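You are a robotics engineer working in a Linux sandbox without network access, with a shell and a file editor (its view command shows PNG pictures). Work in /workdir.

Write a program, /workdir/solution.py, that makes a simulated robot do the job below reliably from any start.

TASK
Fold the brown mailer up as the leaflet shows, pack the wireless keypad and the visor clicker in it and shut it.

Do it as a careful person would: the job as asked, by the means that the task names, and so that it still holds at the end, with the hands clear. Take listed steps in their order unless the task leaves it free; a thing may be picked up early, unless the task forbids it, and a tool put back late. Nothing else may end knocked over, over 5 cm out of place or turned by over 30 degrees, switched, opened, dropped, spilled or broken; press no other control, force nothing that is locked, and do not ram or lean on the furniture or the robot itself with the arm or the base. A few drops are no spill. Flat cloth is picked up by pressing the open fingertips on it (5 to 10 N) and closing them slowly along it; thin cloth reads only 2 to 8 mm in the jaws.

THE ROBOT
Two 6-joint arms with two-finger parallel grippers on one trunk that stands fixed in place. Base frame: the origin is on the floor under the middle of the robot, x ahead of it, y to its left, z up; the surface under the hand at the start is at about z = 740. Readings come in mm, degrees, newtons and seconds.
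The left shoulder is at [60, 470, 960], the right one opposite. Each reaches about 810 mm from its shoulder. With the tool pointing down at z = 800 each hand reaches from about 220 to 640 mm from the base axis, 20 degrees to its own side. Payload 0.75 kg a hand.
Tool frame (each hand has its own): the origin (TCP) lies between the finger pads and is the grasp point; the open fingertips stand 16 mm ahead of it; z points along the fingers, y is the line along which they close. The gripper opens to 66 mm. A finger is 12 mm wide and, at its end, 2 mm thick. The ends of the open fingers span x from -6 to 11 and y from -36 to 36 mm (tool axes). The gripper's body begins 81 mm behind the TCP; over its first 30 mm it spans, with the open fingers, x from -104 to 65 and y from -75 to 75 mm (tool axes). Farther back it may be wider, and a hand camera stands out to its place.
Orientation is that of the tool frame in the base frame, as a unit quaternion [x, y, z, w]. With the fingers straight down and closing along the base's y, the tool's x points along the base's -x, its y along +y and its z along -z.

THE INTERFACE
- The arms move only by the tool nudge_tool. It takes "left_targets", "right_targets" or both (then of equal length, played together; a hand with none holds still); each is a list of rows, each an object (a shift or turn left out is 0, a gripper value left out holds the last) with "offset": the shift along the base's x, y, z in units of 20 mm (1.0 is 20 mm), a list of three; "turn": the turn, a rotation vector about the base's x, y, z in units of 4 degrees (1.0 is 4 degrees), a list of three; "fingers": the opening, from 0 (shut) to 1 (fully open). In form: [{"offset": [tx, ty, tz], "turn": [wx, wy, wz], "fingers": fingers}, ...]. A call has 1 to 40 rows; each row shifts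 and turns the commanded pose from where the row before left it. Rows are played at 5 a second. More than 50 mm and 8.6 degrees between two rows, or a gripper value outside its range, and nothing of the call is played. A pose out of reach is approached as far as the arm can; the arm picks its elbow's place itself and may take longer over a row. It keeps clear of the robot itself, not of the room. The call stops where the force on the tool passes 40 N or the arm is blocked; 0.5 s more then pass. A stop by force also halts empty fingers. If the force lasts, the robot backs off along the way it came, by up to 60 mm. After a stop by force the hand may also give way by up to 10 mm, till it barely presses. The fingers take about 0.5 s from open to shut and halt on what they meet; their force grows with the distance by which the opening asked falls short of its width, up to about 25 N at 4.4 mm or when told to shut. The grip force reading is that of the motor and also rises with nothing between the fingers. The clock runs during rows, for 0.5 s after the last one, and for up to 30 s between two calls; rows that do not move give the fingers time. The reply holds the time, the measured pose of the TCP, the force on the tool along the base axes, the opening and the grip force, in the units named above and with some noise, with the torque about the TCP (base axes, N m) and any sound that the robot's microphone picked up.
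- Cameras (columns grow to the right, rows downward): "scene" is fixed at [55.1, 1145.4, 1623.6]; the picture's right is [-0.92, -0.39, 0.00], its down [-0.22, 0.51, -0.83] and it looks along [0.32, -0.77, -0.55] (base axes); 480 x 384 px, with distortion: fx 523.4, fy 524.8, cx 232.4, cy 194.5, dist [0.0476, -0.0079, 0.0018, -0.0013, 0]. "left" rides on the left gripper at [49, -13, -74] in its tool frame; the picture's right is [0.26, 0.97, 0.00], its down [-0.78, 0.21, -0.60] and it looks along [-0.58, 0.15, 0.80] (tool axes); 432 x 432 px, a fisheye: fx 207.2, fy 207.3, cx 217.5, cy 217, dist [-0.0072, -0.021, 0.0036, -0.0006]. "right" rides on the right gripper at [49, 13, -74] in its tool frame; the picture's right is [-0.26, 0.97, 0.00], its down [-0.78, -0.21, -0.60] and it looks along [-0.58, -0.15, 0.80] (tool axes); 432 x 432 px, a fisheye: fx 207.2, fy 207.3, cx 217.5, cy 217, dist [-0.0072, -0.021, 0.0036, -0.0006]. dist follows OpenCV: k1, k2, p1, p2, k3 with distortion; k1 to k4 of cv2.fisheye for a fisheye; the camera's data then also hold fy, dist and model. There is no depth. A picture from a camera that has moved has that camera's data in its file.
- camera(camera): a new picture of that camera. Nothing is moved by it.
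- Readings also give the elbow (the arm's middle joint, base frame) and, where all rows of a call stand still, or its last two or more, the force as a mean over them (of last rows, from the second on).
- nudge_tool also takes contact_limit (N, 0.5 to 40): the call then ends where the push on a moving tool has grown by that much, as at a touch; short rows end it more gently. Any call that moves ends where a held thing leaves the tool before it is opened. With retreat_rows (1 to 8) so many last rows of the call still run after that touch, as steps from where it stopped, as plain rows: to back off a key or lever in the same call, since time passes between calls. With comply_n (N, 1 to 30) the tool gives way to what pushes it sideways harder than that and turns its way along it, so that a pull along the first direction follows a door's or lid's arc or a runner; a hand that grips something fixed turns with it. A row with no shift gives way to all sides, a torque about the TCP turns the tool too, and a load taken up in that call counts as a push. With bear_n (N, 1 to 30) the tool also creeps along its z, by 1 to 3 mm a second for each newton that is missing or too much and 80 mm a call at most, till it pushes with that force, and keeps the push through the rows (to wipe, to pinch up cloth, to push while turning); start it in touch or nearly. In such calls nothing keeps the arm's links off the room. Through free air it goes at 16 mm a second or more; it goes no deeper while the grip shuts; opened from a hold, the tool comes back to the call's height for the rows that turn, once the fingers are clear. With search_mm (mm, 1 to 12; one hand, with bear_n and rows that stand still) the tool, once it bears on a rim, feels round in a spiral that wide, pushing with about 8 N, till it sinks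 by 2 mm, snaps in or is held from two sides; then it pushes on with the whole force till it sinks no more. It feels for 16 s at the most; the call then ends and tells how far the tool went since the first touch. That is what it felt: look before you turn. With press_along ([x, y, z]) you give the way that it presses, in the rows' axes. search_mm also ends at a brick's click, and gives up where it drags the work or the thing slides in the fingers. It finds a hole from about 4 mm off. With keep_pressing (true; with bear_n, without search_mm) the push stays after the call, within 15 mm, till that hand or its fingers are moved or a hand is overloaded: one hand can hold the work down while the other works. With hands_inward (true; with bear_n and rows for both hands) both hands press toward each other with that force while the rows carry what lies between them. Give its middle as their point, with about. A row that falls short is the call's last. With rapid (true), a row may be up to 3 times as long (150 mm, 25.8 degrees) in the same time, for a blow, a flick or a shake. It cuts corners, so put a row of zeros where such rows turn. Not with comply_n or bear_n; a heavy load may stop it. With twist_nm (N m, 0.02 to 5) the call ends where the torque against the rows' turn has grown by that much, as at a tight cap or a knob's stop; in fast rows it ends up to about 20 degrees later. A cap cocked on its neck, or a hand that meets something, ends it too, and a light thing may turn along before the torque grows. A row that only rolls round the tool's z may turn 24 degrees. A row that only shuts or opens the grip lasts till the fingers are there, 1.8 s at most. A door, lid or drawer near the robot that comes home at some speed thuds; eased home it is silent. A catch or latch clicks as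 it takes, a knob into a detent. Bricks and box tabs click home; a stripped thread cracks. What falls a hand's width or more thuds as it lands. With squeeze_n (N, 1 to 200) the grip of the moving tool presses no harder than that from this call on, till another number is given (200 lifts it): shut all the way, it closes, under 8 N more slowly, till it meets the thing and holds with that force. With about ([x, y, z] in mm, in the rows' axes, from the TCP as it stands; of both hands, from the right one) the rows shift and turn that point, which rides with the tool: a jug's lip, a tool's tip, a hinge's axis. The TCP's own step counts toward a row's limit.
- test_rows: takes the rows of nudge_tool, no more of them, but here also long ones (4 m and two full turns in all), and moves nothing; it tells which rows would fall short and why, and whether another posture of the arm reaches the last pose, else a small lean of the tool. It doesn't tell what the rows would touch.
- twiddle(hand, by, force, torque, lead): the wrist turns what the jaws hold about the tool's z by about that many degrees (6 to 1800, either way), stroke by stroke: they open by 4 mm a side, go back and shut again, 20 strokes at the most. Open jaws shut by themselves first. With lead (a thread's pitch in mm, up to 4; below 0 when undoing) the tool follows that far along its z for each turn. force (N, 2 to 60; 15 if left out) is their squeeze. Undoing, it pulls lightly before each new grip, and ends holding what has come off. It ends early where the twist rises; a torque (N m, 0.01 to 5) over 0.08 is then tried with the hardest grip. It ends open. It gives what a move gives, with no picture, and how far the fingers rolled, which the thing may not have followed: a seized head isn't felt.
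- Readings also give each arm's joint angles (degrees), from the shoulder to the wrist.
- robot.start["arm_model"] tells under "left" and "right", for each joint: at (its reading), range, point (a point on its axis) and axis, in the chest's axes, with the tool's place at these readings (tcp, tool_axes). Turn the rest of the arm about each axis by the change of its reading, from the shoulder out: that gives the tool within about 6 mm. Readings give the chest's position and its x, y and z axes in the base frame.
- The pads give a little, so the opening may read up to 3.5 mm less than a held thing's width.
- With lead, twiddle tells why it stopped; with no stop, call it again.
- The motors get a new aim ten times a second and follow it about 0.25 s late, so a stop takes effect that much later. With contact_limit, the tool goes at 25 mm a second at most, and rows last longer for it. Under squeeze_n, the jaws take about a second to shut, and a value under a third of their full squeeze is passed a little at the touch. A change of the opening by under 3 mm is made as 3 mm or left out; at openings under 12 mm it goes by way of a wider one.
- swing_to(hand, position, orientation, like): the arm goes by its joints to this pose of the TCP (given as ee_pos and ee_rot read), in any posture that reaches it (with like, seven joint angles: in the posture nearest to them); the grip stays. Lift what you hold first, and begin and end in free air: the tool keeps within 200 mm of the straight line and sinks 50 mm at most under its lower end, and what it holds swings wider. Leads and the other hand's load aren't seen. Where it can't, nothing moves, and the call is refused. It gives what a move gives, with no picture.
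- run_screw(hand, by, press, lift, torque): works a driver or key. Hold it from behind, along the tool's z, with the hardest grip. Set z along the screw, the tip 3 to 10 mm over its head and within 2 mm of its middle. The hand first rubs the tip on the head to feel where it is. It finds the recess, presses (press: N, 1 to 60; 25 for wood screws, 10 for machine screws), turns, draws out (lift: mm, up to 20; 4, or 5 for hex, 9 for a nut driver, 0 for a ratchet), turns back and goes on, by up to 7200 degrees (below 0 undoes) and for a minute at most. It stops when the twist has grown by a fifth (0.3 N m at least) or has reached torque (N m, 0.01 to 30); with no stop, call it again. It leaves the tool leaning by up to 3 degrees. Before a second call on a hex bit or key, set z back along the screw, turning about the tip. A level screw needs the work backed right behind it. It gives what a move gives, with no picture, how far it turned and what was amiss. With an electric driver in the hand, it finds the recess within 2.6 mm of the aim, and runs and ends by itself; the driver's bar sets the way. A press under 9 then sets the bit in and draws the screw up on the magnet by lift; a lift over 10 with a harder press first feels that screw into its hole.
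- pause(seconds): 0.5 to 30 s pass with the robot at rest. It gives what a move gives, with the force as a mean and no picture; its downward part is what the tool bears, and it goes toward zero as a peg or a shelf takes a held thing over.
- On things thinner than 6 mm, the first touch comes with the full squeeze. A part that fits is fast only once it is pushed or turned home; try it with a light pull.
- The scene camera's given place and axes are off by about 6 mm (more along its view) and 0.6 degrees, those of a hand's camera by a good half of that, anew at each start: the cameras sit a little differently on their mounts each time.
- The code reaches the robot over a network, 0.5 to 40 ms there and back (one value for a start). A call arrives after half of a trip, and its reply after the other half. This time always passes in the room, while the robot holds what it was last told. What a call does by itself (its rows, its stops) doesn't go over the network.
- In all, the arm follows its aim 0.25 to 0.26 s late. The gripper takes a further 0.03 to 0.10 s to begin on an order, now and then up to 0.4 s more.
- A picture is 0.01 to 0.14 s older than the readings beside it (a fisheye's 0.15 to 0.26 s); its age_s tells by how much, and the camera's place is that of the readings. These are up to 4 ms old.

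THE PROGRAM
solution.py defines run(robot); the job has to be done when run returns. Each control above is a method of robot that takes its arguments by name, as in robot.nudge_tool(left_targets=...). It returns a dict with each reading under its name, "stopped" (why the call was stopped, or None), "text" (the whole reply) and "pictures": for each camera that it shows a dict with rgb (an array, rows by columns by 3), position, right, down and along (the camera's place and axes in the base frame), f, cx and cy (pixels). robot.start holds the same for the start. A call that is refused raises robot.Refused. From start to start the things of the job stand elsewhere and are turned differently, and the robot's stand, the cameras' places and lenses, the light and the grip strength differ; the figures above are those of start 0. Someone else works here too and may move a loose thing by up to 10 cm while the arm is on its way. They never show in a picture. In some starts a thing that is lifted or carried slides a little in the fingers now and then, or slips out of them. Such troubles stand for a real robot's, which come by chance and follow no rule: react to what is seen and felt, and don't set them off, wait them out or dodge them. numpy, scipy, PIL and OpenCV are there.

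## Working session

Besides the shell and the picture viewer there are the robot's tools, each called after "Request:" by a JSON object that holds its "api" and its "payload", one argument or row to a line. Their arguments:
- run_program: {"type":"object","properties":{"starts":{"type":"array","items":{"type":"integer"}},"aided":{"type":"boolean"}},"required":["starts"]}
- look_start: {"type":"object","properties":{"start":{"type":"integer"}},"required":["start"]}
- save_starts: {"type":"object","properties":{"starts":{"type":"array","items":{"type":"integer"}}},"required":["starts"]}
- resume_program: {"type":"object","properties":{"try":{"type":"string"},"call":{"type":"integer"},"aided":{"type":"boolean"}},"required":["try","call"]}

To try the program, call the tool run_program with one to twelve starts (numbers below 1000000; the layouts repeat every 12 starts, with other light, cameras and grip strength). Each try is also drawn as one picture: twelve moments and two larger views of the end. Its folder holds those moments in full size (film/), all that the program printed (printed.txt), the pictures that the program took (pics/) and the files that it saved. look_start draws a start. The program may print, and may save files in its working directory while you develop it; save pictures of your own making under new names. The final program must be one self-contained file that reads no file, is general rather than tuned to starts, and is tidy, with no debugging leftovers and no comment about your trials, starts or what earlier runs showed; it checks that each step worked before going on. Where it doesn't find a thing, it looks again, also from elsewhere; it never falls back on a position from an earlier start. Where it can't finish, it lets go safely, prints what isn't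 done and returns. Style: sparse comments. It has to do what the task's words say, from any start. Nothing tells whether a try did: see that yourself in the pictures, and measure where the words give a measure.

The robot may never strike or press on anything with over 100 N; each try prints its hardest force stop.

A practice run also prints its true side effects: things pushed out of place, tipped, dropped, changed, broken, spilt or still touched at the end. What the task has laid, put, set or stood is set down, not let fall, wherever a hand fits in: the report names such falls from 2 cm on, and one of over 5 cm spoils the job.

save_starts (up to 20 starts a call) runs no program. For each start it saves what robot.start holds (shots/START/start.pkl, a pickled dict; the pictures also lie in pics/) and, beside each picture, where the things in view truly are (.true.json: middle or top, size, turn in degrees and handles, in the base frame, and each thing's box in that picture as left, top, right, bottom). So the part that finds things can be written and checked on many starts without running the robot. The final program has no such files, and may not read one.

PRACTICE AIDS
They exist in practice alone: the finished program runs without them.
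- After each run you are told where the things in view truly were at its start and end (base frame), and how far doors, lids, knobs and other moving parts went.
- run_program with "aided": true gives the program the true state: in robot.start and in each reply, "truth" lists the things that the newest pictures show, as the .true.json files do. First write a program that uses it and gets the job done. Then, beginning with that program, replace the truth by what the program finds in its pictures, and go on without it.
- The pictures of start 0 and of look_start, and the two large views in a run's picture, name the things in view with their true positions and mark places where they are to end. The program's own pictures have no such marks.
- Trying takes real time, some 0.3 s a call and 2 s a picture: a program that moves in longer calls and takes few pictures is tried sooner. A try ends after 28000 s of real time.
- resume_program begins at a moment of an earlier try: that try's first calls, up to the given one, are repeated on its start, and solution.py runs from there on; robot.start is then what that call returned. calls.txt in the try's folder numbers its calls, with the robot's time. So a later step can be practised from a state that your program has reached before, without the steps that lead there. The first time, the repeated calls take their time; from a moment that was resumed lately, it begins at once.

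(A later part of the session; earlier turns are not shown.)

```bash
cd /workdir && cat src/h_touch.py src/j_look.py
```

```text
# ------------------------------------------------------ touching the card
# Strokes are planned in the mailer's frame as if the right hand worked and the left one held.

PRELOAD = 16.0


def finger_tip(R, opening, way):
    """The pad's end of the finger that stands farthest along a way."""
    return TIP + (0, opening / 2 * np.sign(R[:, 1] @ way), 0)


def arc_point(crease, way, angle, r):
    return np.asarray(crease, float) + r * (cos(angle) * np.asarray(way, float) + sin(angle) * UP)


def row_at(table, u):
    return [np.interp(u, np.arange(len(table)), column) for column in table.T]


class Folder(World):
    """Reaching for the card, holding it and pushing it."""

    worker, holder = "right", "left"
    FAST = False  # DEV

    def employ(self, hand):
        self.worker, self.holder = hand, OTHER[hand]

    @property
    def frame(self):
        return self.M @ np.diag([SIDE[self.worker], 1, 1, 1])

    def placed(self, T):
        return self.frame @ T @ np.diag([1, SIDE[self.worker], 1, 1])

    def planned(self, T):
        return inv(self.frame) @ T @ np.diag([1, SIDE[self.worker], 1, 1])

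    def named(self, name):
        side, _, rest = name.partition(" ")
        return OTHER[side] + " " + rest if rest and self.worker == "left" else name

    def mirrored(self, angles):
        return {self.named(name): angle for name, angle in angles.items()}

    def angle(self, name):
        return self.angles.get(self.named(name), 0.0)

    def rate(self, hand, steps, opening=0.0, touch=(), room=None):
        """The least clearance along steps of (pose, crease angles); the fingers may meet the touched panels."""
        arm, room, worst, last = self.hands[hand], room or self.room(hand), FAR, None
        touch = [self.named(name) for name in touch]
        path = [arm.solve(self.placed(T), 3) for T, _ in steps]
        for q, (_, angles) in zip(path, steps):
            if q is None or last is not None and np.abs(q - last).max() > 170:
                return -np.inf
            parts, frames, last = arm_parts(arm, q, opening), self.frames(**self.mirrored(angles)), q
            worst = min(worst, room(parts), gap_to(parts[:2], card_points(frames, touch)) + 3,
                        gap_to(parts[2:7], card_points(frames)) - 3, q[4], 1.5 * (163 - q[2]), 3 * (q[2] - 17))
        return worst

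    def choose(self, hand, options, plan, opening=0.0, touch=(), enough=3.0):
        """The first option whose plan leaves enough room, or else the roomiest."""
        room, best, most = self.room(hand), None, -7.0
        for option in options:
            gap = self.rate(hand, plan(*option), opening, touch, room)
            if gap > most:
                best, most = option, gap
            if gap >= enough:
                break
        if best is None:
            raise Trouble(f"the {hand} hand has no room")
        if best != options[0] or most < enough: print('  choose', hand, best, round(most, 1))  # DEV
        return best

    def reach(self, hand, T, back, opening=0.0):
        """Brings a hand exactly to a pose, from a little way back."""
        H = self.hands
        if H[hand].opening != opening:
            if H.grip(hand, opening) > opening + 1.7 and not opening:
                raise Trouble(f"the {hand} hand has caught something")
        self.travel(hand, H.joint_path(hand, [self.placed(shifted(T, back))])[0])
        H.move(hand, self.placed(T), 8)
        H.settle(hand)

    def go(self, hand, poses, step=8.0, forces=None, openings=None, brace=0.0):
        """Moves through poses, with a force exerted and an opening at each. The other hand may brace against it."""
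        H, path, extras = self.hands, [], [np.r_[self.hands[hand].push, self.hands[hand].opening]]
        for i, T in enumerate(poses):
            line = H.line(hand, self.placed(T), step, path[-1] if path else None)
            path += line
            extra = np.r_[self.frame[:3, :3] @ (np.zeros(3) if forces is None else forces[i]),
                          H[hand].opening if openings is None else openings[i]]
            extras += list(np.linspace(extras[-1], extra, len(line) + 1)[1:])
        extras = np.array(extras[1:])
        paths, pushes, mate = {hand: H.joint_path(hand, path)}, {hand: extras[:, :3]}, H[OTHER[hand]]
        if brace:
            paths[mate.hand], pushes[mate.hand] = [mate.goal] * len(path), mate.push * UP - brace * extras[:, :3] * (1, 1, 0)
        return H.run(paths, 1, pushes, openings={hand: extras[:, 3]})

    def bear(self, hand, T, newtons, back=(0, 0, 30)):
        """Sets the shut fingers on something and presses down."""
        self.reach(hand, shifted(T, 5 * UP), back)
        if not self.hands.touch(hand):
            raise Trouble(f"the {hand} hand does not feel what it is to press")
        self.hands.press(hand, newtons)

    def hold(self, x, y, tilt, toward, roll, newtons=21):
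        """Holds the mailer down by its floor."""
        def plan(tilt, toward, roll):
            return [(tip_against(np.array([x, y, CARD]), -UP, lean(tilt, toward, roll)), {})]

        options = stances((tilt, tilt + 5, tilt - 5), (toward, toward - 10, toward + 10), (roll, roll - 15, roll + 15))
        self.bear(self.holder, plan(*self.choose(self.holder, options, plan, 0.0, ["floor"]))[0][0], newtons)

    def let_go(self, hand):
        self.hands.press(hand, 0)
        self.hands.move(hand, shifted(self.hands[hand].target, 25 * UP), 8)

    def park(self, *hands):
        for hand in sorted(hands, key=lambda h: self.hands[h].push.any()):
            if self.hands[hand].push.any():
                self.let_go(hand)
            if np.abs(self.hands[hand].goal - PARK).max() > 1:
                self.travel(hand, PARK)

    def fingertip(self, hand, way):
        T = self.planned(self.hands[hand].T)
        return at(T, finger_tip(T[:3, :3], self.hands[hand].opening, way))

    def hook(self, crease, way, length, top, stance):
        """Lifts a flap off the table by the friction of a finger's pad on its edge, and lets it go again."""
        H, hand, way = self.hands, self.worker, np.asarray(way, float)
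        self.reach(hand, hook_pose(crease, way, stance, 0, length + 3, 7), 35 * UP, 66.0)
        down = 6 * UP * H.touch(hand, most=14)
        z = max(self.fingertip(hand, way)[2], -4)
        self.go(hand, [hook_pose(crease, way, stance, 0, r, z) for r in (length + 1, length - 2)], 2,
                [-down - 3 * way, -down - (PRELOAD + 2) * way], brace=0.55)
        r = np.clip((self.fingertip(hand, way) - crease) @ way, length - 6, length + 2)
        angles = np.r_[0, 1.5, 3, np.linspace(6, top, 8)] if not self.FAST else np.r_[0, 3, np.linspace(9, top, 5)]
        self.go(hand, [hook_pose(crease, way, stance, a, r, z) for a in angles], 14 if self.FAST else 6,
                [arc_point(0, way, a, -PRELOAD * min(1, 1.5 - a / 50)) + arc_point(0, way, a + 90, a / 18) for a in angles], brace=0.65)
        p = self.fingertip(hand, way) - crease; print(f'  hook z {z:.1f} in {r - length:.1f} up {np.hypot(p @ way, p[2] - z) - length:.1f}', down[2], 'fast' * self.FAST)  # DEV
        self.go(hand, [hook_pose(crease, way, stance, top, length + 7, z), hook_pose(crease, way, stance, 30, length + 26, z, 10)], brace=1.0)


FINGERS = surface([(Solid(*FINGER.slices, step=2.0), T) for _, T in hand_parts(np.eye(4), 0)[:2]])


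def behind(angles, name, xy, R):
    """The pose in which the shut fingers, their tip at a place of the blank, meet a panel's outer face."""
    F = unfold(np.eye(4), angles)[name]
    T = tip_at(at(F, (*xy, 0)), R)
    P = at(inv(F) @ T, FINGERS)
    return shifted(T, -F[:3, 2] * P[depth_in(PANELS[name][3], P[:, :2]) > 0, 2].max(initial=0))


def behind_edge(angle, length, pitch, depth):
    """The angle and radius of a fingertip whose face, at a pitch, bears on a flap's edge."""
    slant = min(angle + pitch, 90)
    r, lag = length - 3 - depth * sin(slant), depth * cos(slant) + CARD / 2
    return angle - heading((r, lag)), np.hypot(r, lag)


def shove_pose(crease, way, stance, angle, length, pitch=14.0, depth=14.0, opening=66.0):
    """The open hand with its outer finger behind a flap's edge."""
    return hook_pose(crease, way, stance, *behind_edge(angle, length, pitch, depth), CARD / 2, pitch, opening)


def hook_pose(crease, way, stance, angle, r, z=0.0, pitch=None, opening=66.0):
    """The open hand with its outer fingertip on an arc round a crease. A stance is a lean along the crease and a roll."""
    sideways, roll = stance
    pitch = 9 + 0.35 * min(angle, 32) if pitch is None else pitch
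    R = turn(np.cross(UP, way) * pitch) @ turn(np.multiply(way, sideways)) @ lean(0, heading(np.negative(way)), roll)
    return tip_at(arc_point(crease, way, angle, r) + z * UP, R, finger_tip(R, opening, way))


# The back wall's angle: the fork's slope against it, its slant toward the lid and how far its roll trails.
FORK = np.array([(0, 30, 0, 0), (10, 30, 0, 9), (20, 27, 0, 6), (40, 20, 8, 5), (60, 10, 14, 5), (70, 3, 18, 2),
                 (85, -6, 21, 0), (105, -8, 22, 3), (112, -8, 23, 7), (132, -13, 28, 33)], float)


def fork_pose(angle, opening=66.0, x=74.0, r=45.0):
    """The right hand, coming from the side, with one finger under the back wall."""
    slope, slant, trail = [np.interp(angle, FORK[:, 0], column) for column in FORK.T[1:]]
    along, face, across = [arc_point(0, (0, 1, 0), angle + a, 1) for a in (0, 90, 90 - trail)]
    R = aim(-cos(slope) * (sin(slant) * along + (cos(slant), 0, 0)) - sin(slope) * face, across)
    return tip_at(r * along - CARD / 2 * face + (x, HALF_Y, CARD / 2), R, finger_tip(R, opening, -face))


SIDE_CREASES = ("right outer", "right top", "right inner")

# The side wall's three creases, the tool's tilt, and the room left behind the outer wall.
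RAISE = np.array([(0, 2, 10, 30), (15, 6, 25, 30), (45, 6, 25, 33), (70, 6, 25, 36), (90, 6, 25, 40)], float)
CURL = np.array([(50, 2, 18, 48), (90, 4, 22, 45), (91, 14, 32, 42), (90, 45, 35, 38), (75, 70, 35, 34)], float)
ROLL = np.array([(50, 42, 18, 14, 40), (68, 55, 30, 14, 22), (88, 75, 32, 12, 1), (90, 86, 36, 6, -3),
                 (90, 88, 48, 0, -3), (90, 90, 56, -5, 1)], float)


def side_angles(row):
    return dict(zip(SIDE_CREASES, row))


def inner_face(row):
    return arc_point(0, (1, 0, 0), sum(row[:3]) + 90, 1)


def curl_pose(rise, top, inner, tilt, r=None, slant=0.0, roll=90.0, y=0.0):
    """The shut hand with its leading finger on the inner wall: on its face at a radius, or else behind its edge."""
    F, R = unfold(np.eye(4), side_angles((rise, top, inner)))["right inner"], rot(1, tilt) @ rot(0, slant) @ lean(0, 180, roll)
    out = R[:, 1] * np.sign(R[0, 1])
    if r:
        lead = at(F, (156.3 + r, y, 0))
    else:
        lead = arc_point(at(F, (156.3, y, CARD / 2)), (1, 0, 0), *behind_edge(rise + top + inner, 58.7, tilt - 21, 13))
    lead += out * 2 * (out @ F[:3, 2] < 0)
    lead[2] = max(lead[2], 5)
    return tip_at(lead, R)


def roll_pose(rise, top, inner, tilt, slack, r=48.0, slant=12.0, y=-8.0):
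    """The pose and opening with one finger on the inner wall and the other behind the outer one."""
    T, F = curl_pose(rise, top, inner, tilt, r, slant, -90, y), unfold(np.eye(4), side_angles([rise]))["right outer"]
    out = T[:3, 1] * np.sign(T[0, 1])
    opening = np.clip((F[:3, 3] - at(T, TIP)) @ F[:3, 2] / min(out @ F[:3, 2], -0.01) + slack, 0, 64)
    return shifted(T, out * opening / 2), opening


def ear_press_pose(back, R, r=40.0):
    """The shut fingers lying across the sloping edge of the far back ear."""
    edge = at(unfold(np.eye(4), {"back": back, "left back ear": 88})["left back ear"], (-85 - r, 132 - 0.625 * r, CARD / 2))
    return tip_at(edge + 5.5 * UP, R, TIP - (0, 0, 12))


# ---------------------------------------------------------- keeping track

SURVEY = np.array([(55, 8, 74, 0, 92, 55), (42, 0, 85, 0, 58, 25), (30, -3, 90, 0, 80, 30), (5, -3, 90, 0, 80, 5)], float)
BLOCKS = {name: Solid((0, -w / 2, w / 2, -l / 2, l / 2), (h, -w / 2, w / 2, -l / 2, l / 2), step=8.0)
          for name, ((w, l, h), _) in ITEMS.items()}


def showing_blank(views, place):
    """Those views whose cameras can be located against the flat blank."""
    frames, good = unfold(on_table(*place), {}), []
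    for view in views:
        believed = view.T
        count, share = locate_camera(view, frames)
        view.T = believed
        good += [view] * bool(count > 90 and share > 0.6)
    return good


class Watcher(Folder):
    """Finding the things and following the mailer's shape."""

    table, scene = None, None

    def look_round(self, shift=0.0):
        H, views = self.hands, []
        for q in SURVEY - (shift, 0, 0, 0, 0, shift):
            H.run({h: H.arc(h, q) for h in HANDS}, 2)
            views += [H.look(h) for h in HANDS]
        return views

    def calibrate_on(self, views, place):
        place, residual = calibrate(self.hands, showing_blank(views, place), place)
        for view in views:
            view.T = self.hands.camera_pose(view, self.hands[view.camera].error)
        self.M = on_table(*place)
        self.table, leaflet = find_table(views, self.M)
        self.obstacles["leaflet"] = ROUND_LEAFLET, leaflet
        return place, residual

    def survey(self):
        """Finds the blank, the table, the leaflet and the items, and calibrates the arms on the blank."""
        H = self.hands
        for h in HANDS:
            H.swing(h, np.r_[min(H[h].angles[0], 50), SURVEY[-1, 1:5], min(H[h].angles[5], 50)])
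        for shift in (0, 8, 25):
            views = self.look_round(shift)
            guesses = sorted(map(guess_blank, views[:6]), reverse=True)
            place = next((place for _, place in guesses if len(showing_blank(views, place)) >= 3), None)
            if place is None:
                continue
            place, _ = self.calibrate_on(views, place)
            for h in HANDS:
                room = self.room(h)
                for q in viewpoints(H[h], self.M, 9, lambda q: room(arm_parts(H[h], q)) > 24):
                    self.travel(h, q, 22)
                    H.send({h: [H[h].told]}, 1)
                    views.append(H.look(h))
                self.travel(h, PARK, 22)
            place, residual = self.calibrate_on(views, place)
            print('calibrated', place, round(residual, 2), len(views))  # DEV
            if residual < 0.55 and len(showing_blank(views[8:], place)) >= 11:
                for name in ITEMS:
                    self.note(name, find_item(name, views))
                return
        raise Trouble("the flat mailer is not to be seen")

    def note(self, name, place):
        self.obstacles.pop(name, None)
        if place is not None:
            self.obstacles[name] = BLOCKS[name], on_table(*place)

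    def whereabouts(self, name):
        """Where an item was last seen; if it is lost, it is sought all over the table."""
        for shift in (0, 20):
            if name not in self.obstacles:
                for h in HANDS:
                    self.travel(h, SURVEY[-1])
                self.note(name, find_item(name, self.look_round(shift)))
        if name not in self.obstacles:
            raise Trouble(f"the {name} is not to be seen")
        return self.obstacles[name][1]

    def views(self):
        views = [self.hands.look(h) for h in HANDS]
        if self.scene is not None:
            views.append(self.hands.look("scene"))
            views[-1].T = self.scene
        return views

    def see_blank(self):
        """Finds the flat blank anew, and the scene camera's place by it."""
        self.scene = None
        views = self.views()
        fits = [fit_mailer(views, self.M, {}, reaches=(20, 12, 6, 3, 2))]
        if fits[0][2] < 0.6:
            fits += [fit_mailer(views, on_table(*guess_blank(view)[1]), {}, reaches=(20, 12, 6, 3, 2)) for view in views]
        self.M, _, share = max(fits, key=lambda fit: fit[2])
        if share < 0.4:
            raise Trouble("the flat mailer is not to be seen")
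        scene = self.hands.look("scene")
        count, share = locate_camera(scene, self.frames(), 12)
        self.scene = scene.T if count > 120 and share > 0.55 else None
        print('blank', self.M[:2, 3], round(heading(self.M[:, 0]), 1), 'scene', count, round(share, 2))  # DEV

    def see(self, *free):
        self.M, self.angles, _ = fit_mailer(self.views(), self.M, self.angles, [self.named(name) for name in free])
```

```bash
cd /workdir && cat src/l_fold.py src/m_shut.py src/z_run.py dev/harness.py dev/x.py dev/off.py dev/t11.py
```

```text
# ------------------------------------------------------ folding the walls

# An ear's angle, and the tilt, heading and roll of the finger that pushes it.
EARS = {"right back ear": np.array([(0, 52, 175, 40), (145, 46, 158, 40)], float),
        "right front ear": np.array([(-45, 28, 198, 66), (30, 50, 177, 66)], float)}
CREEP = 8  # seconds for which a crease is held so that it keeps more of its bend


class Builder(Mover):
    """Steps two to five of the leaflet."""

    def wait(self, seconds):
        self.hands.take(self.hands.robot.pause(seconds=seconds))

    def lift(self, stroke, creases, least):
        """Hooks a flap up till it stays off the table."""
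        for _ in range(7):
            self.hook(*stroke)
            self.see(*creases)
            if sum(map(self.angle, creases)) > least:
                return True
        return False

    def back_wall(self):
        H, hand = self.hands, "right"
        self.employ(hand)
        self.hold(55, -30, 43, 89, 38)
        self.see()
        if not self.lift(BACK_HOOK, ["back"], 6):
            raise Trouble("the back wall does not lift")
        T = fork_pose(0, 66, 146, 44)
        self.reach(hand, shifted(T, 9 * UP), 40 * UP, 66.0)
        H.touch(hand)
        z = max(self.fingertip(hand, -UP)[2], -3) + 1.5
        self.go(hand, [shifted(T, (z + 1) * UP)] + [shifted(fork_pose(0, 66, x, 44), z * UP) for x in (140, 72)], 5)
        for low, high, opening in ((10, 70, 66), (70, 112, 9), (112, 130, 30)):
            H[hand].opening, angles = opening, np.linspace(low, high, 7)
            self.go(hand, [fork_pose(a, opening) for a in angles], 8, [arc_point(0, (0, 1, 0), a + 90, a / 18) for a in angles])
        self.wait(CREEP)
        T = fork_pose(75, 30)
        self.go(hand, [fork_pose(a, 30) for a in (115, 100, 85)] + [T, shifted(T, (0, 12, 0)), shifted(T, (80, 15, 35))])
        self.angles["back"] = 75.0
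        self.see("back")
        self.park(hand)
        self.let_go(self.holder)

    def front_wall(self):
        hand, crease, way, stance = "right", (60, -HALF_Y, 0), (0, -1, 0), (-11, -90)
        self.employ(hand)
        self.hold(-50, -8, 43, -9, 228)
        self.see()
        if not self.lift(FRONT_HOOK, ["front"], 15):
            raise Trouble("the front wall does not lift")
        self.let_go(self.holder)
        self.park(hand)
        self.hold(-15, 33, 30, 37, 140)
        self.see("front")

        def opening(angle):
            return float(np.interp(angle, (100, 130), (66, 30)))

        def shove(angle):
            return shove_pose(crease, way, stance, angle, WALL, min(16, angle / 2.5), 14, opening(angle))

        forth, back = np.linspace(self.angle("front"), 160, 22), np.arange(160, 69, -10)
        self.reach(hand, shifted(shove(forth[0]), (0, -8, 0)), 30 * UP, 66.0)
        self.go(hand, [shove(a) for a in forth], 8, [arc_point(0, way, a + 90, min(a / 20, 6)) for a in forth], [opening(a) for a in forth])
        self.wait(CREEP)
        self.go(hand, [shove(a) for a in back] + [hook_pose(crease, way, stance, 75, 85, pitch=15)], 8, None, [opening(a) for a in back] + [66])
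        self.angles.update({"front": 95.0, "left front ear": -40.0, "right front ear": -40.0})
        self.park(hand, self.holder)
        self.see("front", "back", "left front ear", "right front ear")

    def ear(self, name):
        hand, table, now = self.worker, EARS[name], self.mirrored(self.angles)
        place = 123, (76.5 if "back" in name else -76.5)

        def push(angle, *change):
            R = lean(*np.add([np.interp(angle, table[:, 0], column) for column in table.T[1:]], change))
            return behind({**now, name: angle}, name, place, R)

        def face(angle):
            return unfold(np.eye(4), {**now, name: angle})[name][:3, 2]

        first = self.angle(name)
        change = self.choose(hand, stances((0, -8, -16, 8), (0, -10, 10), (0, -20, 20, -45)),
                             lambda *c: [(push(a, *c), {name: a}) for a in (first, 50, 100, 142)], 0.0, [name], 1.0)
        self.reach(hand, shifted(push(first, *change), -7 * face(first)), np.array([18, 0, 28]) - 3 * face(first))
        angles = np.linspace(first, 142, 18)
        self.go(hand, [push(a, *change) for a in angles], 8, [face(a) * max(a, 0) / 45 for a in angles])
        self.wait(CREEP)
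        self.go(hand, [push(a, *change) for a in np.linspace(142, 65, 8)] + [shifted(push(65, *change), (25, 0, 25))])
        self.angles[self.named(name)] = 84.0
        self.see(name, name.split()[1])

    def ears(self, hand):
        self.park(*HANDS)
        self.employ(hand)
        self.hold(-18, -15, 24, 0, 177, 20)
        self.see()
        for name in EARS:
            self.ear(name)

    @property
    def side(self):
        return [self.angle(name) for name in SIDE_CREASES]

    def curl_side(self):
        """Raises the side's outer wall and gives its top a bend."""
        H, hand = self.hands, self.worker
        self.lift(SIDE_HOOK, SIDE_CREASES, 12)
        rows = [row_at(RAISE, u) for u in np.linspace(0.3 + np.clip((sum(self.side) - 12) / 34, 0, 1), 4, 16)]
        stance = self.choose(hand, stances((0, 10, -10), (90, -90)), lambda *s: [(curl_pose(*row, None, *s), side_angles(row)) for row in rows[::5]]
                             + [(curl_pose(*row, 15, *s), side_angles(row)) for row in CURL], 0.0, SIDE_CREASES, 1.0)
        T = curl_pose(*self.side, 30, None, *stance)
        self.reach(hand, shifted(T, (8, 0, 0)), (10, 0, 30))
        self.go(hand, [T] + [curl_pose(*row, None, *stance) for row in rows], 6)
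        self.wait(4)
        poses = [curl_pose(*row_at(RAISE, u), None, *stance) for u in np.linspace(4, 1.7, 8)]
        self.go(hand, poses + [shifted(poses[-1], (25, 0, 0))])
        self.angles.update(self.mirrored(side_angles((48, 2, 15))))
        self.see(*SIDE_CREASES)
        self.reach(hand, shifted(curl_pose(*self.side, 48, 15, *stance), -6 * inner_face(self.side)), (45, 0, 10))
        rows = [row_at(CURL, u) for u in np.linspace(max(0.1, (self.side[0] - 50) / 40), 4, 17)]
        self.go(hand, [curl_pose(*row, 15, *stance) for row in rows], 4, [inner_face(row) * (4 if i < 4 else 9) for i, row in enumerate(rows)])
        self.wait(CREEP)
        T = self.planned(H[hand].target)
        self.go(hand, [shifted(T, (12, 0, 12)), shifted(T, (60, 0, 25))], 5)
        self.angles.update(self.mirrored(side_angles((50, 40, 15))))

    def hold_upright(self):
        """Holds the mailer by its far back ear, which also pulls the back wall upright."""
        H, hand, R, first = self.hands, self.holder, lean(58, 15, 0), self.angle("back")
        T = ear_press_pose(first, R)
        self.reach(hand, shifted(T, 6 * UP), (-10, 0, 25))
        H.touch(hand)
        sunk = (at(self.planned(H[hand].T), TIP) - at(T, TIP))[2] * UP
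        self.go(hand, [shifted(ear_press_pose(a, R), sunk) for a in np.linspace(first, 88, 8)], 4, [-f * UP for f in np.linspace(6, 9, 8)])
        self.angles["back"] = 90.0

    def roll_side(self):
        """Rolls the inner wall over the ears and pinches it to the outer one."""
        H, hand = self.hands, self.worker
        T, opening = roll_pose(*self.side, 14, 40)
        self.reach(hand, shifted(T, -8 * inner_face(self.side)), 15 * UP - 20 * inner_face(self.side), opening)
        self.go(hand, [T])
        marks = [min(np.interp(sum(self.side) + 15, ROLL[:, :3].sum(1), np.arange(len(ROLL))), 1.9), 2, 3, 5]
        for low, high in zip(marks, marks[1:]):
            poses, openings = zip(*[roll_pose(*row_at(ROLL, u)) for u in np.linspace(low, high, int((high - low) * 4) + 2)[1:]])
            if not self.go(hand, poses, 6, None, openings):
                self.go(hand, poses[-1:], 6, None, openings[-1:])
            if high == self.WAIT:
                self.wait(CREEP)
            self.snap(f'u{high}')  # DEV
        T, wide = poses[-1], openings[-1]
        out = T[:3, 1] * np.sign(T[0, 1])
        T = shifted(T, UP * np.clip((at(H[hand].T, TIP) - at(H[hand].target, TIP))[2], -3, 8))
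        for openings in (np.linspace(wide, 22, 4)[1:], (18, 14, 11)):
            self.go(hand, [shifted(T, out * (wide - o) / 2) for o in openings], 3, None, openings)
            self.snap('close')  # DEV
        H.grip(hand, 0.0)

    def seat_side(self, clicks):
        """Pushes the pinched wall down till its tabs click into their slots."""
        H, hand = self.hands, self.worker
        T = self.planned(H[hand].T)
        for squeeze, newtons in ((10, 20), (14, 29), (200, 29), (7, 16)):
            self.snap('seat')  # DEV
            if H.clicks > clicks:
                break
            H.grip(hand, 0.0, squeeze_n=squeeze)
            self.wait(1)
            H.press(hand, newtons)
            self.wait(2)
            self.snap(f'S{squeeze} N{newtons}')  # DEV
            H.press(hand, 0)
        H.grip(hand, 40.0, squeeze_n=200)
        self.go(hand, [shifted(T, 65 * UP)])

    def side_wall(self, hand, first):
        H = self.hands
        self.employ(hand)
        if not first:
            self.hold(-23, -9, 11, 53, 143, 20)
            self.see()
        self.curl_side()
        self.park(hand, self.holder)
        self.see(*SIDE_CREASES, "back", "front")
        if first:
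            self.hold_upright()
        else:
            self.bear(self.holder, tip_at(np.array([-76.0, 0, 66]), lean(45, 0, -90)), 12, (-10, 0, 15))
        clicks = H.clicks
        self.roll_side()
        self.seat_side(clicks)
        self.angles.update(self.mirrored(side_angles((90, 80, 100))))
        self.see(*SIDE_CREASES)
        if sum(self.side) < 260:
            raise Trouble(f"the {hand} side wall does not lock")
        self.bear(hand, tip_at(np.array([76.0, 0, 67]), lean(45, 180, 90)), 15, (10, 0, 15))
        H.press(hand, 28)
        self.wait(1)
        self.angles.update(self.mirrored(side_angles((90, 90, 90))))
        self.park(hand, self.holder)
        self.see("back", "front")


# ------------------------------------------- the wings, the tuck and the lid

def twist_pose(lid, tuck, slant, flip, r=27.0, depth=25.0):
    """The right hand, coming from the side, with the tuck between its fingers."""
    F = unfold(np.eye(4), {"back": 90, "lid": lid, "tuck": tuck})["tuck"]
    return F @ tip_at(np.array([72 - depth, 227 + r, CARD / 2]), aim((-cos(slant), -sin(slant), 0), (0, 0, flip)))


def wing_pose(lid, wing, tilt, toward, roll):
    return behind({"back": 90, "lid": lid, "right wing": wing}, "right wing", (117, 174), lean(tilt, toward, roll))


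class Job(Builder):
    def steps(self):
        return [("find the things", self.survey),
                ("bring the mailer within reach", self.make_room),
                ("raise the back wall", self.back_wall),
                ("raise the front wall", self.front_wall),
                ("turn the left ears in", self.ears, "left"),
                ("turn the right ears in", self.ears, "right"),
                ("roll the right side wall in", self.side_wall, "right", True),
                ("roll the left side wall in", self.side_wall, "left", False)]
# ---- dev harness
import os, pickle, threading, time, sys, builtins, traceback
np.set_printoptions(precision=1, suppress=True, linewidth=200)
ODDS = 30
LOG = None
def print(*a, loud=False, **k):
    if LOG is None or loud: builtins.print(*a, **k)
    if LOG is not None: builtins.print(*a, file=LOG, flush=True, **k)
class Spy:
    """wraps the robot: watchdog, call count, truth, picture log"""
    def __init__(s, robot):
        s.r = robot; s.start = robot.start; s.Refused = robot.Refused; s.n = 0; s.truth = {}; s.t = time.time(); s.log = []; s.last = robot.start; s.odd = 0
        s.note(robot.start)
        def dog():
            while True:
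                time.sleep(5)
                if time.time() - s.t > 400: builtins.print('WATCHDOG', flush=True); os._exit(3)
        threading.Thread(target=dog, daemon=True).start()
    def note(s, r):
        for t in r.get('truth', []) or []: s.truth[t['name'].replace('brown mailer ', '')] = dict(t, call=s.n)
    def __getattr__(s, name):
        def f(**kw):
            try: r = getattr(s.r, name)(**kw)
            except s.Refused as e: print(f'  [{s.n}] REFUSED', str(e)[:200]); raise
            s.n += 1; s.t = time.time(); s.note(r); assert s.n < 6000
            if name != 'camera' and name != 'test_rows':
                s.last = r
                odd = [l for l in r['text'].split('\n') if l.split(':')[0].replace(' ', '_') not in KNOWN and 'joints allow' not in l and 'stops so far' not in l]
                if odd: print(f'  [{s.n}] ODD', '; '.join(odd)[:170]); s.odd += bool(r['stopped']); assert s.odd < ODDS, 'too odd'
            return r
        return f
    def M(s):
        m = s.truth['brown mailer']; return on_table(*m['centre'][:2], m['yaw'])
    def angles(s, since=-99):
        return {SHORT(k): t['now'] for k, t in s.truth.items() if 'now' in t and t['call'] > since}
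    def brief(s):
        if 'brown mailer' not in s.truth: return ''
        m = s.truth['brown mailer']
        now = {'box': f"{m['centre'][0]:.0f},{m['centre'][1]:.0f},{m['yaw']:.0f}", **{ABBR(SHORT(k)): round(t['now']) for k, t in sorted(s.truth.items()) if 'now' in t}}
        old = s.__dict__.get('shown', {}); s.shown = now
        return (f"TILT {m['tilt']} " if m.get('tilt') else '') + ' '.join(f'{k}={v}' for k, v in now.items() if v != old.get(k, 0))
def SHORT(k): return k.replace(' wall top', ' top').replace(' wall', '').replace('lid wing', 'wing').replace(' flap', '')
def ABBR(k): return k.replace('left ', 'L').replace('right ', 'R').replace('front ear', 'fe').replace('back ear', 'be')
KNOWN = {'time', 'chest_position', 'chest_axes'} | {h + '_' + k for h in HANDS for k in ('ee_pos', 'ee_rot', 'ft_force', 'moment', 'grip_width', 'finger_force', 'joint_angles', 'elbow', 'mean_force')}
def state(W, h, tip=TIP):
    a = W.hands[h]; Mi = inv(W.frame)
    return f"{h[0]} tip {at(Mi @ a.T, tip)} aim {at(Mi @ a.target, tip)} F {Mi[:3,:3] @ a.force} w {a.width}"
def caller(depth=2): return sys._getframe(depth).f_code.co_name
class Dev(Job):
    G = None; TRUE = True
    def keep(self, V, tag, **kw):
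        R = self.hands.robot; aided = 'brown mailer' in R.truth
        if self.G is None and aided: self.G = self.M @ inv(R.M())
        rec = dict(tag=tag, n=R.n, views=[(v.camera, v.n, v.T) for v in V], M=self.M, angles=dict(self.angles), worker=self.worker, true=R.angles(R.n - len(V)), stale=R.angles(), trueM=self.G @ R.M() if aided else None,
                   arms={h: (self.hands[h].q, self.hands[h].width, self.hands[h].error) for h in HANDS}, items={k: R.truth[k] for k in ('wireless keypad', 'visor clicker') if k in R.truth}, G=self.G, **kw)
        with open('sees.pkl', 'ab') as f: pickle.dump(rec, f)
        return rec
    def views(self, *a):
        V = super().views(*a); self.seen = V
        for i, v in enumerate(V): v.n = self.hands.robot.n - len(V) + 1 + i
        return V
    def snap(self, tag, cams=None):
        H = self.hands; V = [H.look(c) for c in cams or (self.worker, 'scene')]
        for i, v in enumerate(V):
            v.n = H.robot.n - len(V) + 1 + i
            if v.camera == 'scene' and self.scene is not None: v.T = self.scene
        self.keep(V, tag, free=()); print(f'[{H.robot.n}] {tag}:', H.robot.brief(), '|', state(self, self.worker)); mark(self)
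    def see(self, *free, **kw):
        R = self.hands.robot
        if not self.TRUE:
            before = self.M, dict(self.angles); out = super().see(*free, **kw); now = self.M, self.angles
            self.M, self.angles = before; rec = self.keep(self.seen, caller(), free=[self.named(n) for n in free]); self.M, self.angles = now
            off = {ABBR(k): round(self.angles.get(k, 0) - a) for k, a in rec['true'].items() if abs(self.angles.get(k, 0) - a) > 7}
            D = np.eye(4) if rec['trueM'] is None else inv(rec['trueM']) @ self.M
            print(f'[{R.n}] {caller()}:', R.brief(), '| saw', ' '.join(f'{ABBR(self.named(n))}={self.angle(n):.0f}' for n in free), f'OFF {off}' if off else '', f'fit {D[:2,3]} {heading(D[:,0]):.1f}' if norm(D[:2,3]) > 3.5 or abs(heading(D[:,0])) > 1.5 else '')
            mark(self); return out
        V = self.views(); rec = self.keep(V, caller(), free=[self.named(n) for n in free])
        self.angles.update(rec['true']); miss = [n for n in rec['free'] if n not in rec['true']]
        self.M, _, share = fit_mailer(V, self.M, self.angles); D = inv(rec['trueM']) @ self.M
        print(f'[{R.n}] {caller()}:', R.brief(), f'| unseen {miss}' if miss else '', f'| fit {D[:2,3]} {heading(D[:,0]):.1f} {share:.2f}' if norm(D[:2,3]) > 3.5 or abs(heading(D[:,0])) > 1.5 else '')
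        assert R.truth['brown mailer'].get('tilt', 0) < 25, 'box tipped'
        if norm(D[:2, 3]) > 9: print('  RESET M'); self.M = rec['trueM']
        mark(self)
    def see_blank(self):
        super().see_blank(); R = self.hands.robot
        if 'brown mailer' in R.truth: self.G = self.M @ inv(R.M())
def mark(W, name=None):
    R = W.hands.robot; n = R.n + W.base; os.makedirs('m', exist_ok=True)
    d = {k: v for k, v in W.__dict__.items() if k not in ('hands', 'obstacles', 'seen', 'base')}
    pickle.dump(dict(arms={h: {k: v for k, v in W.hands[h].__dict__.items() if k != 'load'} for h in HANDS}, n=n, world=d, obstacles={k: v[1] for k, v in W.obstacles.items()}, truth=R.truth, clicks=W.hands.clicks), open(f'm/{n}.pkl', 'wb'))
    if name: print(f'MARK {name} call {n} t {R.last["time"]:.0f} cpu {time.process_time():.0f}')
def begin(robot, path=None, quiet=True, cls=None):
    global LOG
    if quiet: LOG = open('log.txt', 'w')
    R = Spy(robot); H = Hands(R); W = (cls or Dev)(H); W.base = 0
    import re; W.start = int((re.findall(r'start(\d+)', os.getcwd()) or [-1])[-1]); print(os.getcwd())
    if path:
        C = pickle.load(open(path, 'rb')); W.base = C['n']; W.__dict__.update(C['world']); H.clicks = C['clicks']
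        for h in HANDS: H[h].__dict__.update(C['arms'][h])
        W.obstacles = {k: (BLOCKS.get(k, ROUND_LEAFLET), T) for k, T in C['obstacles'].items()}
        R.truth = {k: dict(t, call=-9) for k, t in C['truth'].items()}; R.n = W.base; W.base = 0
    return R, H, W
def play(W, first=0, last=99):
    R = W.hands.robot
    for k, (what, step, *args) in enumerate(W.steps()):
        if first <= k <= last:
            try: step(*args)
            except Exception as e:
                print(traceback.format_exc()[-900:]); print(f'FAILED step {k} {what} at call {R.n + W.base}: {e!r} in', [f.name for f in traceback.extract_tb(e.__traceback__)][1:], loud=True)
                try: W.snap('failed')
                except Exception: pass
                return False
            mark(W, str(k))
    print(f'done, t {R.last["time"]:.0f} cpu {time.process_time():.0f} stops {R.odd}', loud=True); return True
def run(robot):
    R,H,W=begin(robot)
    k=W.start if W.start>=0 else int(abs(robot.start['left_ee_pos'][0])*10)
    W.FAST=k%2==1;W.WAIT=(3,5)[k//2%2];print('variant',W.FAST,W.WAIT)
    play(W)
import sys;sys.path.insert(0,'/workdir/dev')
exec(open('/workdir/dev/lib.py').read());exec(open('/workdir/dev/harness.py').read())
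class Fake:
    start=pickle.load(open('/workdir/shots/55/start.pkl','rb'));Refused=Exception
H=Hands(Fake);W=Folder(H);W.M=on_table(370,-25,-90)
for h in HANDS: H[h].goal=PARK.copy()
def put(h,T,opening=0):
    H[h].goal=H[h].solve(W.placed(T),3);H[h].opening=opening;assert H[h].goal is not None
def detail(h,steps,opening=0,touch=()):
    room=W.room(h)
    for T,st in steps:
        q=H[h].solve(W.placed(T),3)
        if q is None: print(st,'unreachable',H[h].postures(W.placed(T))[:1]);continue
        P=arm_parts(H[h],q,opening);F=W.frames(**st)
        g={n:(gap_to(P[:2],at(F[n],CARD_POINTS[n])),gap_to(P[2:],at(F[n],CARD_POINTS[n]))) for n in PANELS}
        print({ABBR(k):round(v) for k,v in st.items()},'room %.0f'%room(P),'q',q.round(),' '.join(f'{ABBR(n)}:{a:.0f}/{b:.0f}' for n,(a,b) in g.items() if min(a,b)<14))
def rank(h,options,plan,opening=0,touch=(),n=8):
    room=W.room(h);r=sorted([(W.rate(h,plan(o),opening,touch,room),i,o) for i,o in enumerate(options)],key=lambda t:(-t[0],t[1]))
    print(h,' '.join(f'{o}:{g:.0f}' for g,i,o in r[:n]));return r[0][2]
from itertools import product
from scipy.optimize import differential_evolution as de
W.M=on_table(378,-25,-90)
def hold_pose(x,y,t,hd,ro,z=3.): return tip_against(np.array([x,y,z]),-UP,lean(t,hd,ro))
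def design(bounds,make,holder='left',it=20,pop=8,cost=lambda v:0,cap=16):
    """make(v) -> (holder pose, holder touch, [(steps, opening, touch)...])"""
    h=OTHER[holder]
    def score(v,show=False):
        T,ht,strokes=make(v);H[h].goal=PARK;g=30
        if T is not None:
            states=[(T,st) for steps,_,_ in strokes for _,st in steps]
            g=W.rate(holder,states,0,ht)
            if show: detail(holder,[states[0],states[-1]])
            if g<-50: return 100
            put(holder,T)
        else: H[holder].goal=PARK
        for steps,w,touch in strokes:
            g=min(g,W.rate(h,steps,w,touch))
            if show: detail(h,steps,w)
        return -max(min(g,cap+.1*(g-cap)),-90)+cost(v)
    r=de(score,bounds,maxiter=it,popsize=pop,seed=1,polish=False,tol=0);print('best',r.x.round(),round(-r.fun,1));score(r.x,True);return r.x
exec(open('/workdir/dev/off.py').read())
W.M=on_table(390,-25,-92);t=time.time()
BOX={n:90. for n in CREASES if not any(k in n for k in ('lid','wing','tuck'))};W.angles=dict(BOX)
def tuck(v):
    x,y,ti,hd,ro,s=v
    return hold_pose(x,y,ti,hd,ro),['floor'],[([(twist_pose(0,a,s,flip),{'tuck':a}) for a in (0,60,120)],3,['tuck'])]
stap=lambda v:30*max(0,abs(lean(*v[2:5])[2,1])-.5)
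for flip in (1,-1): print('flip',flip);design([(-25,25),(-25,5),(5,40),(-20,100),(60,300),(0,40)],tuck,it=12,pop=6,cost=stap);print(time.time()-t)
```

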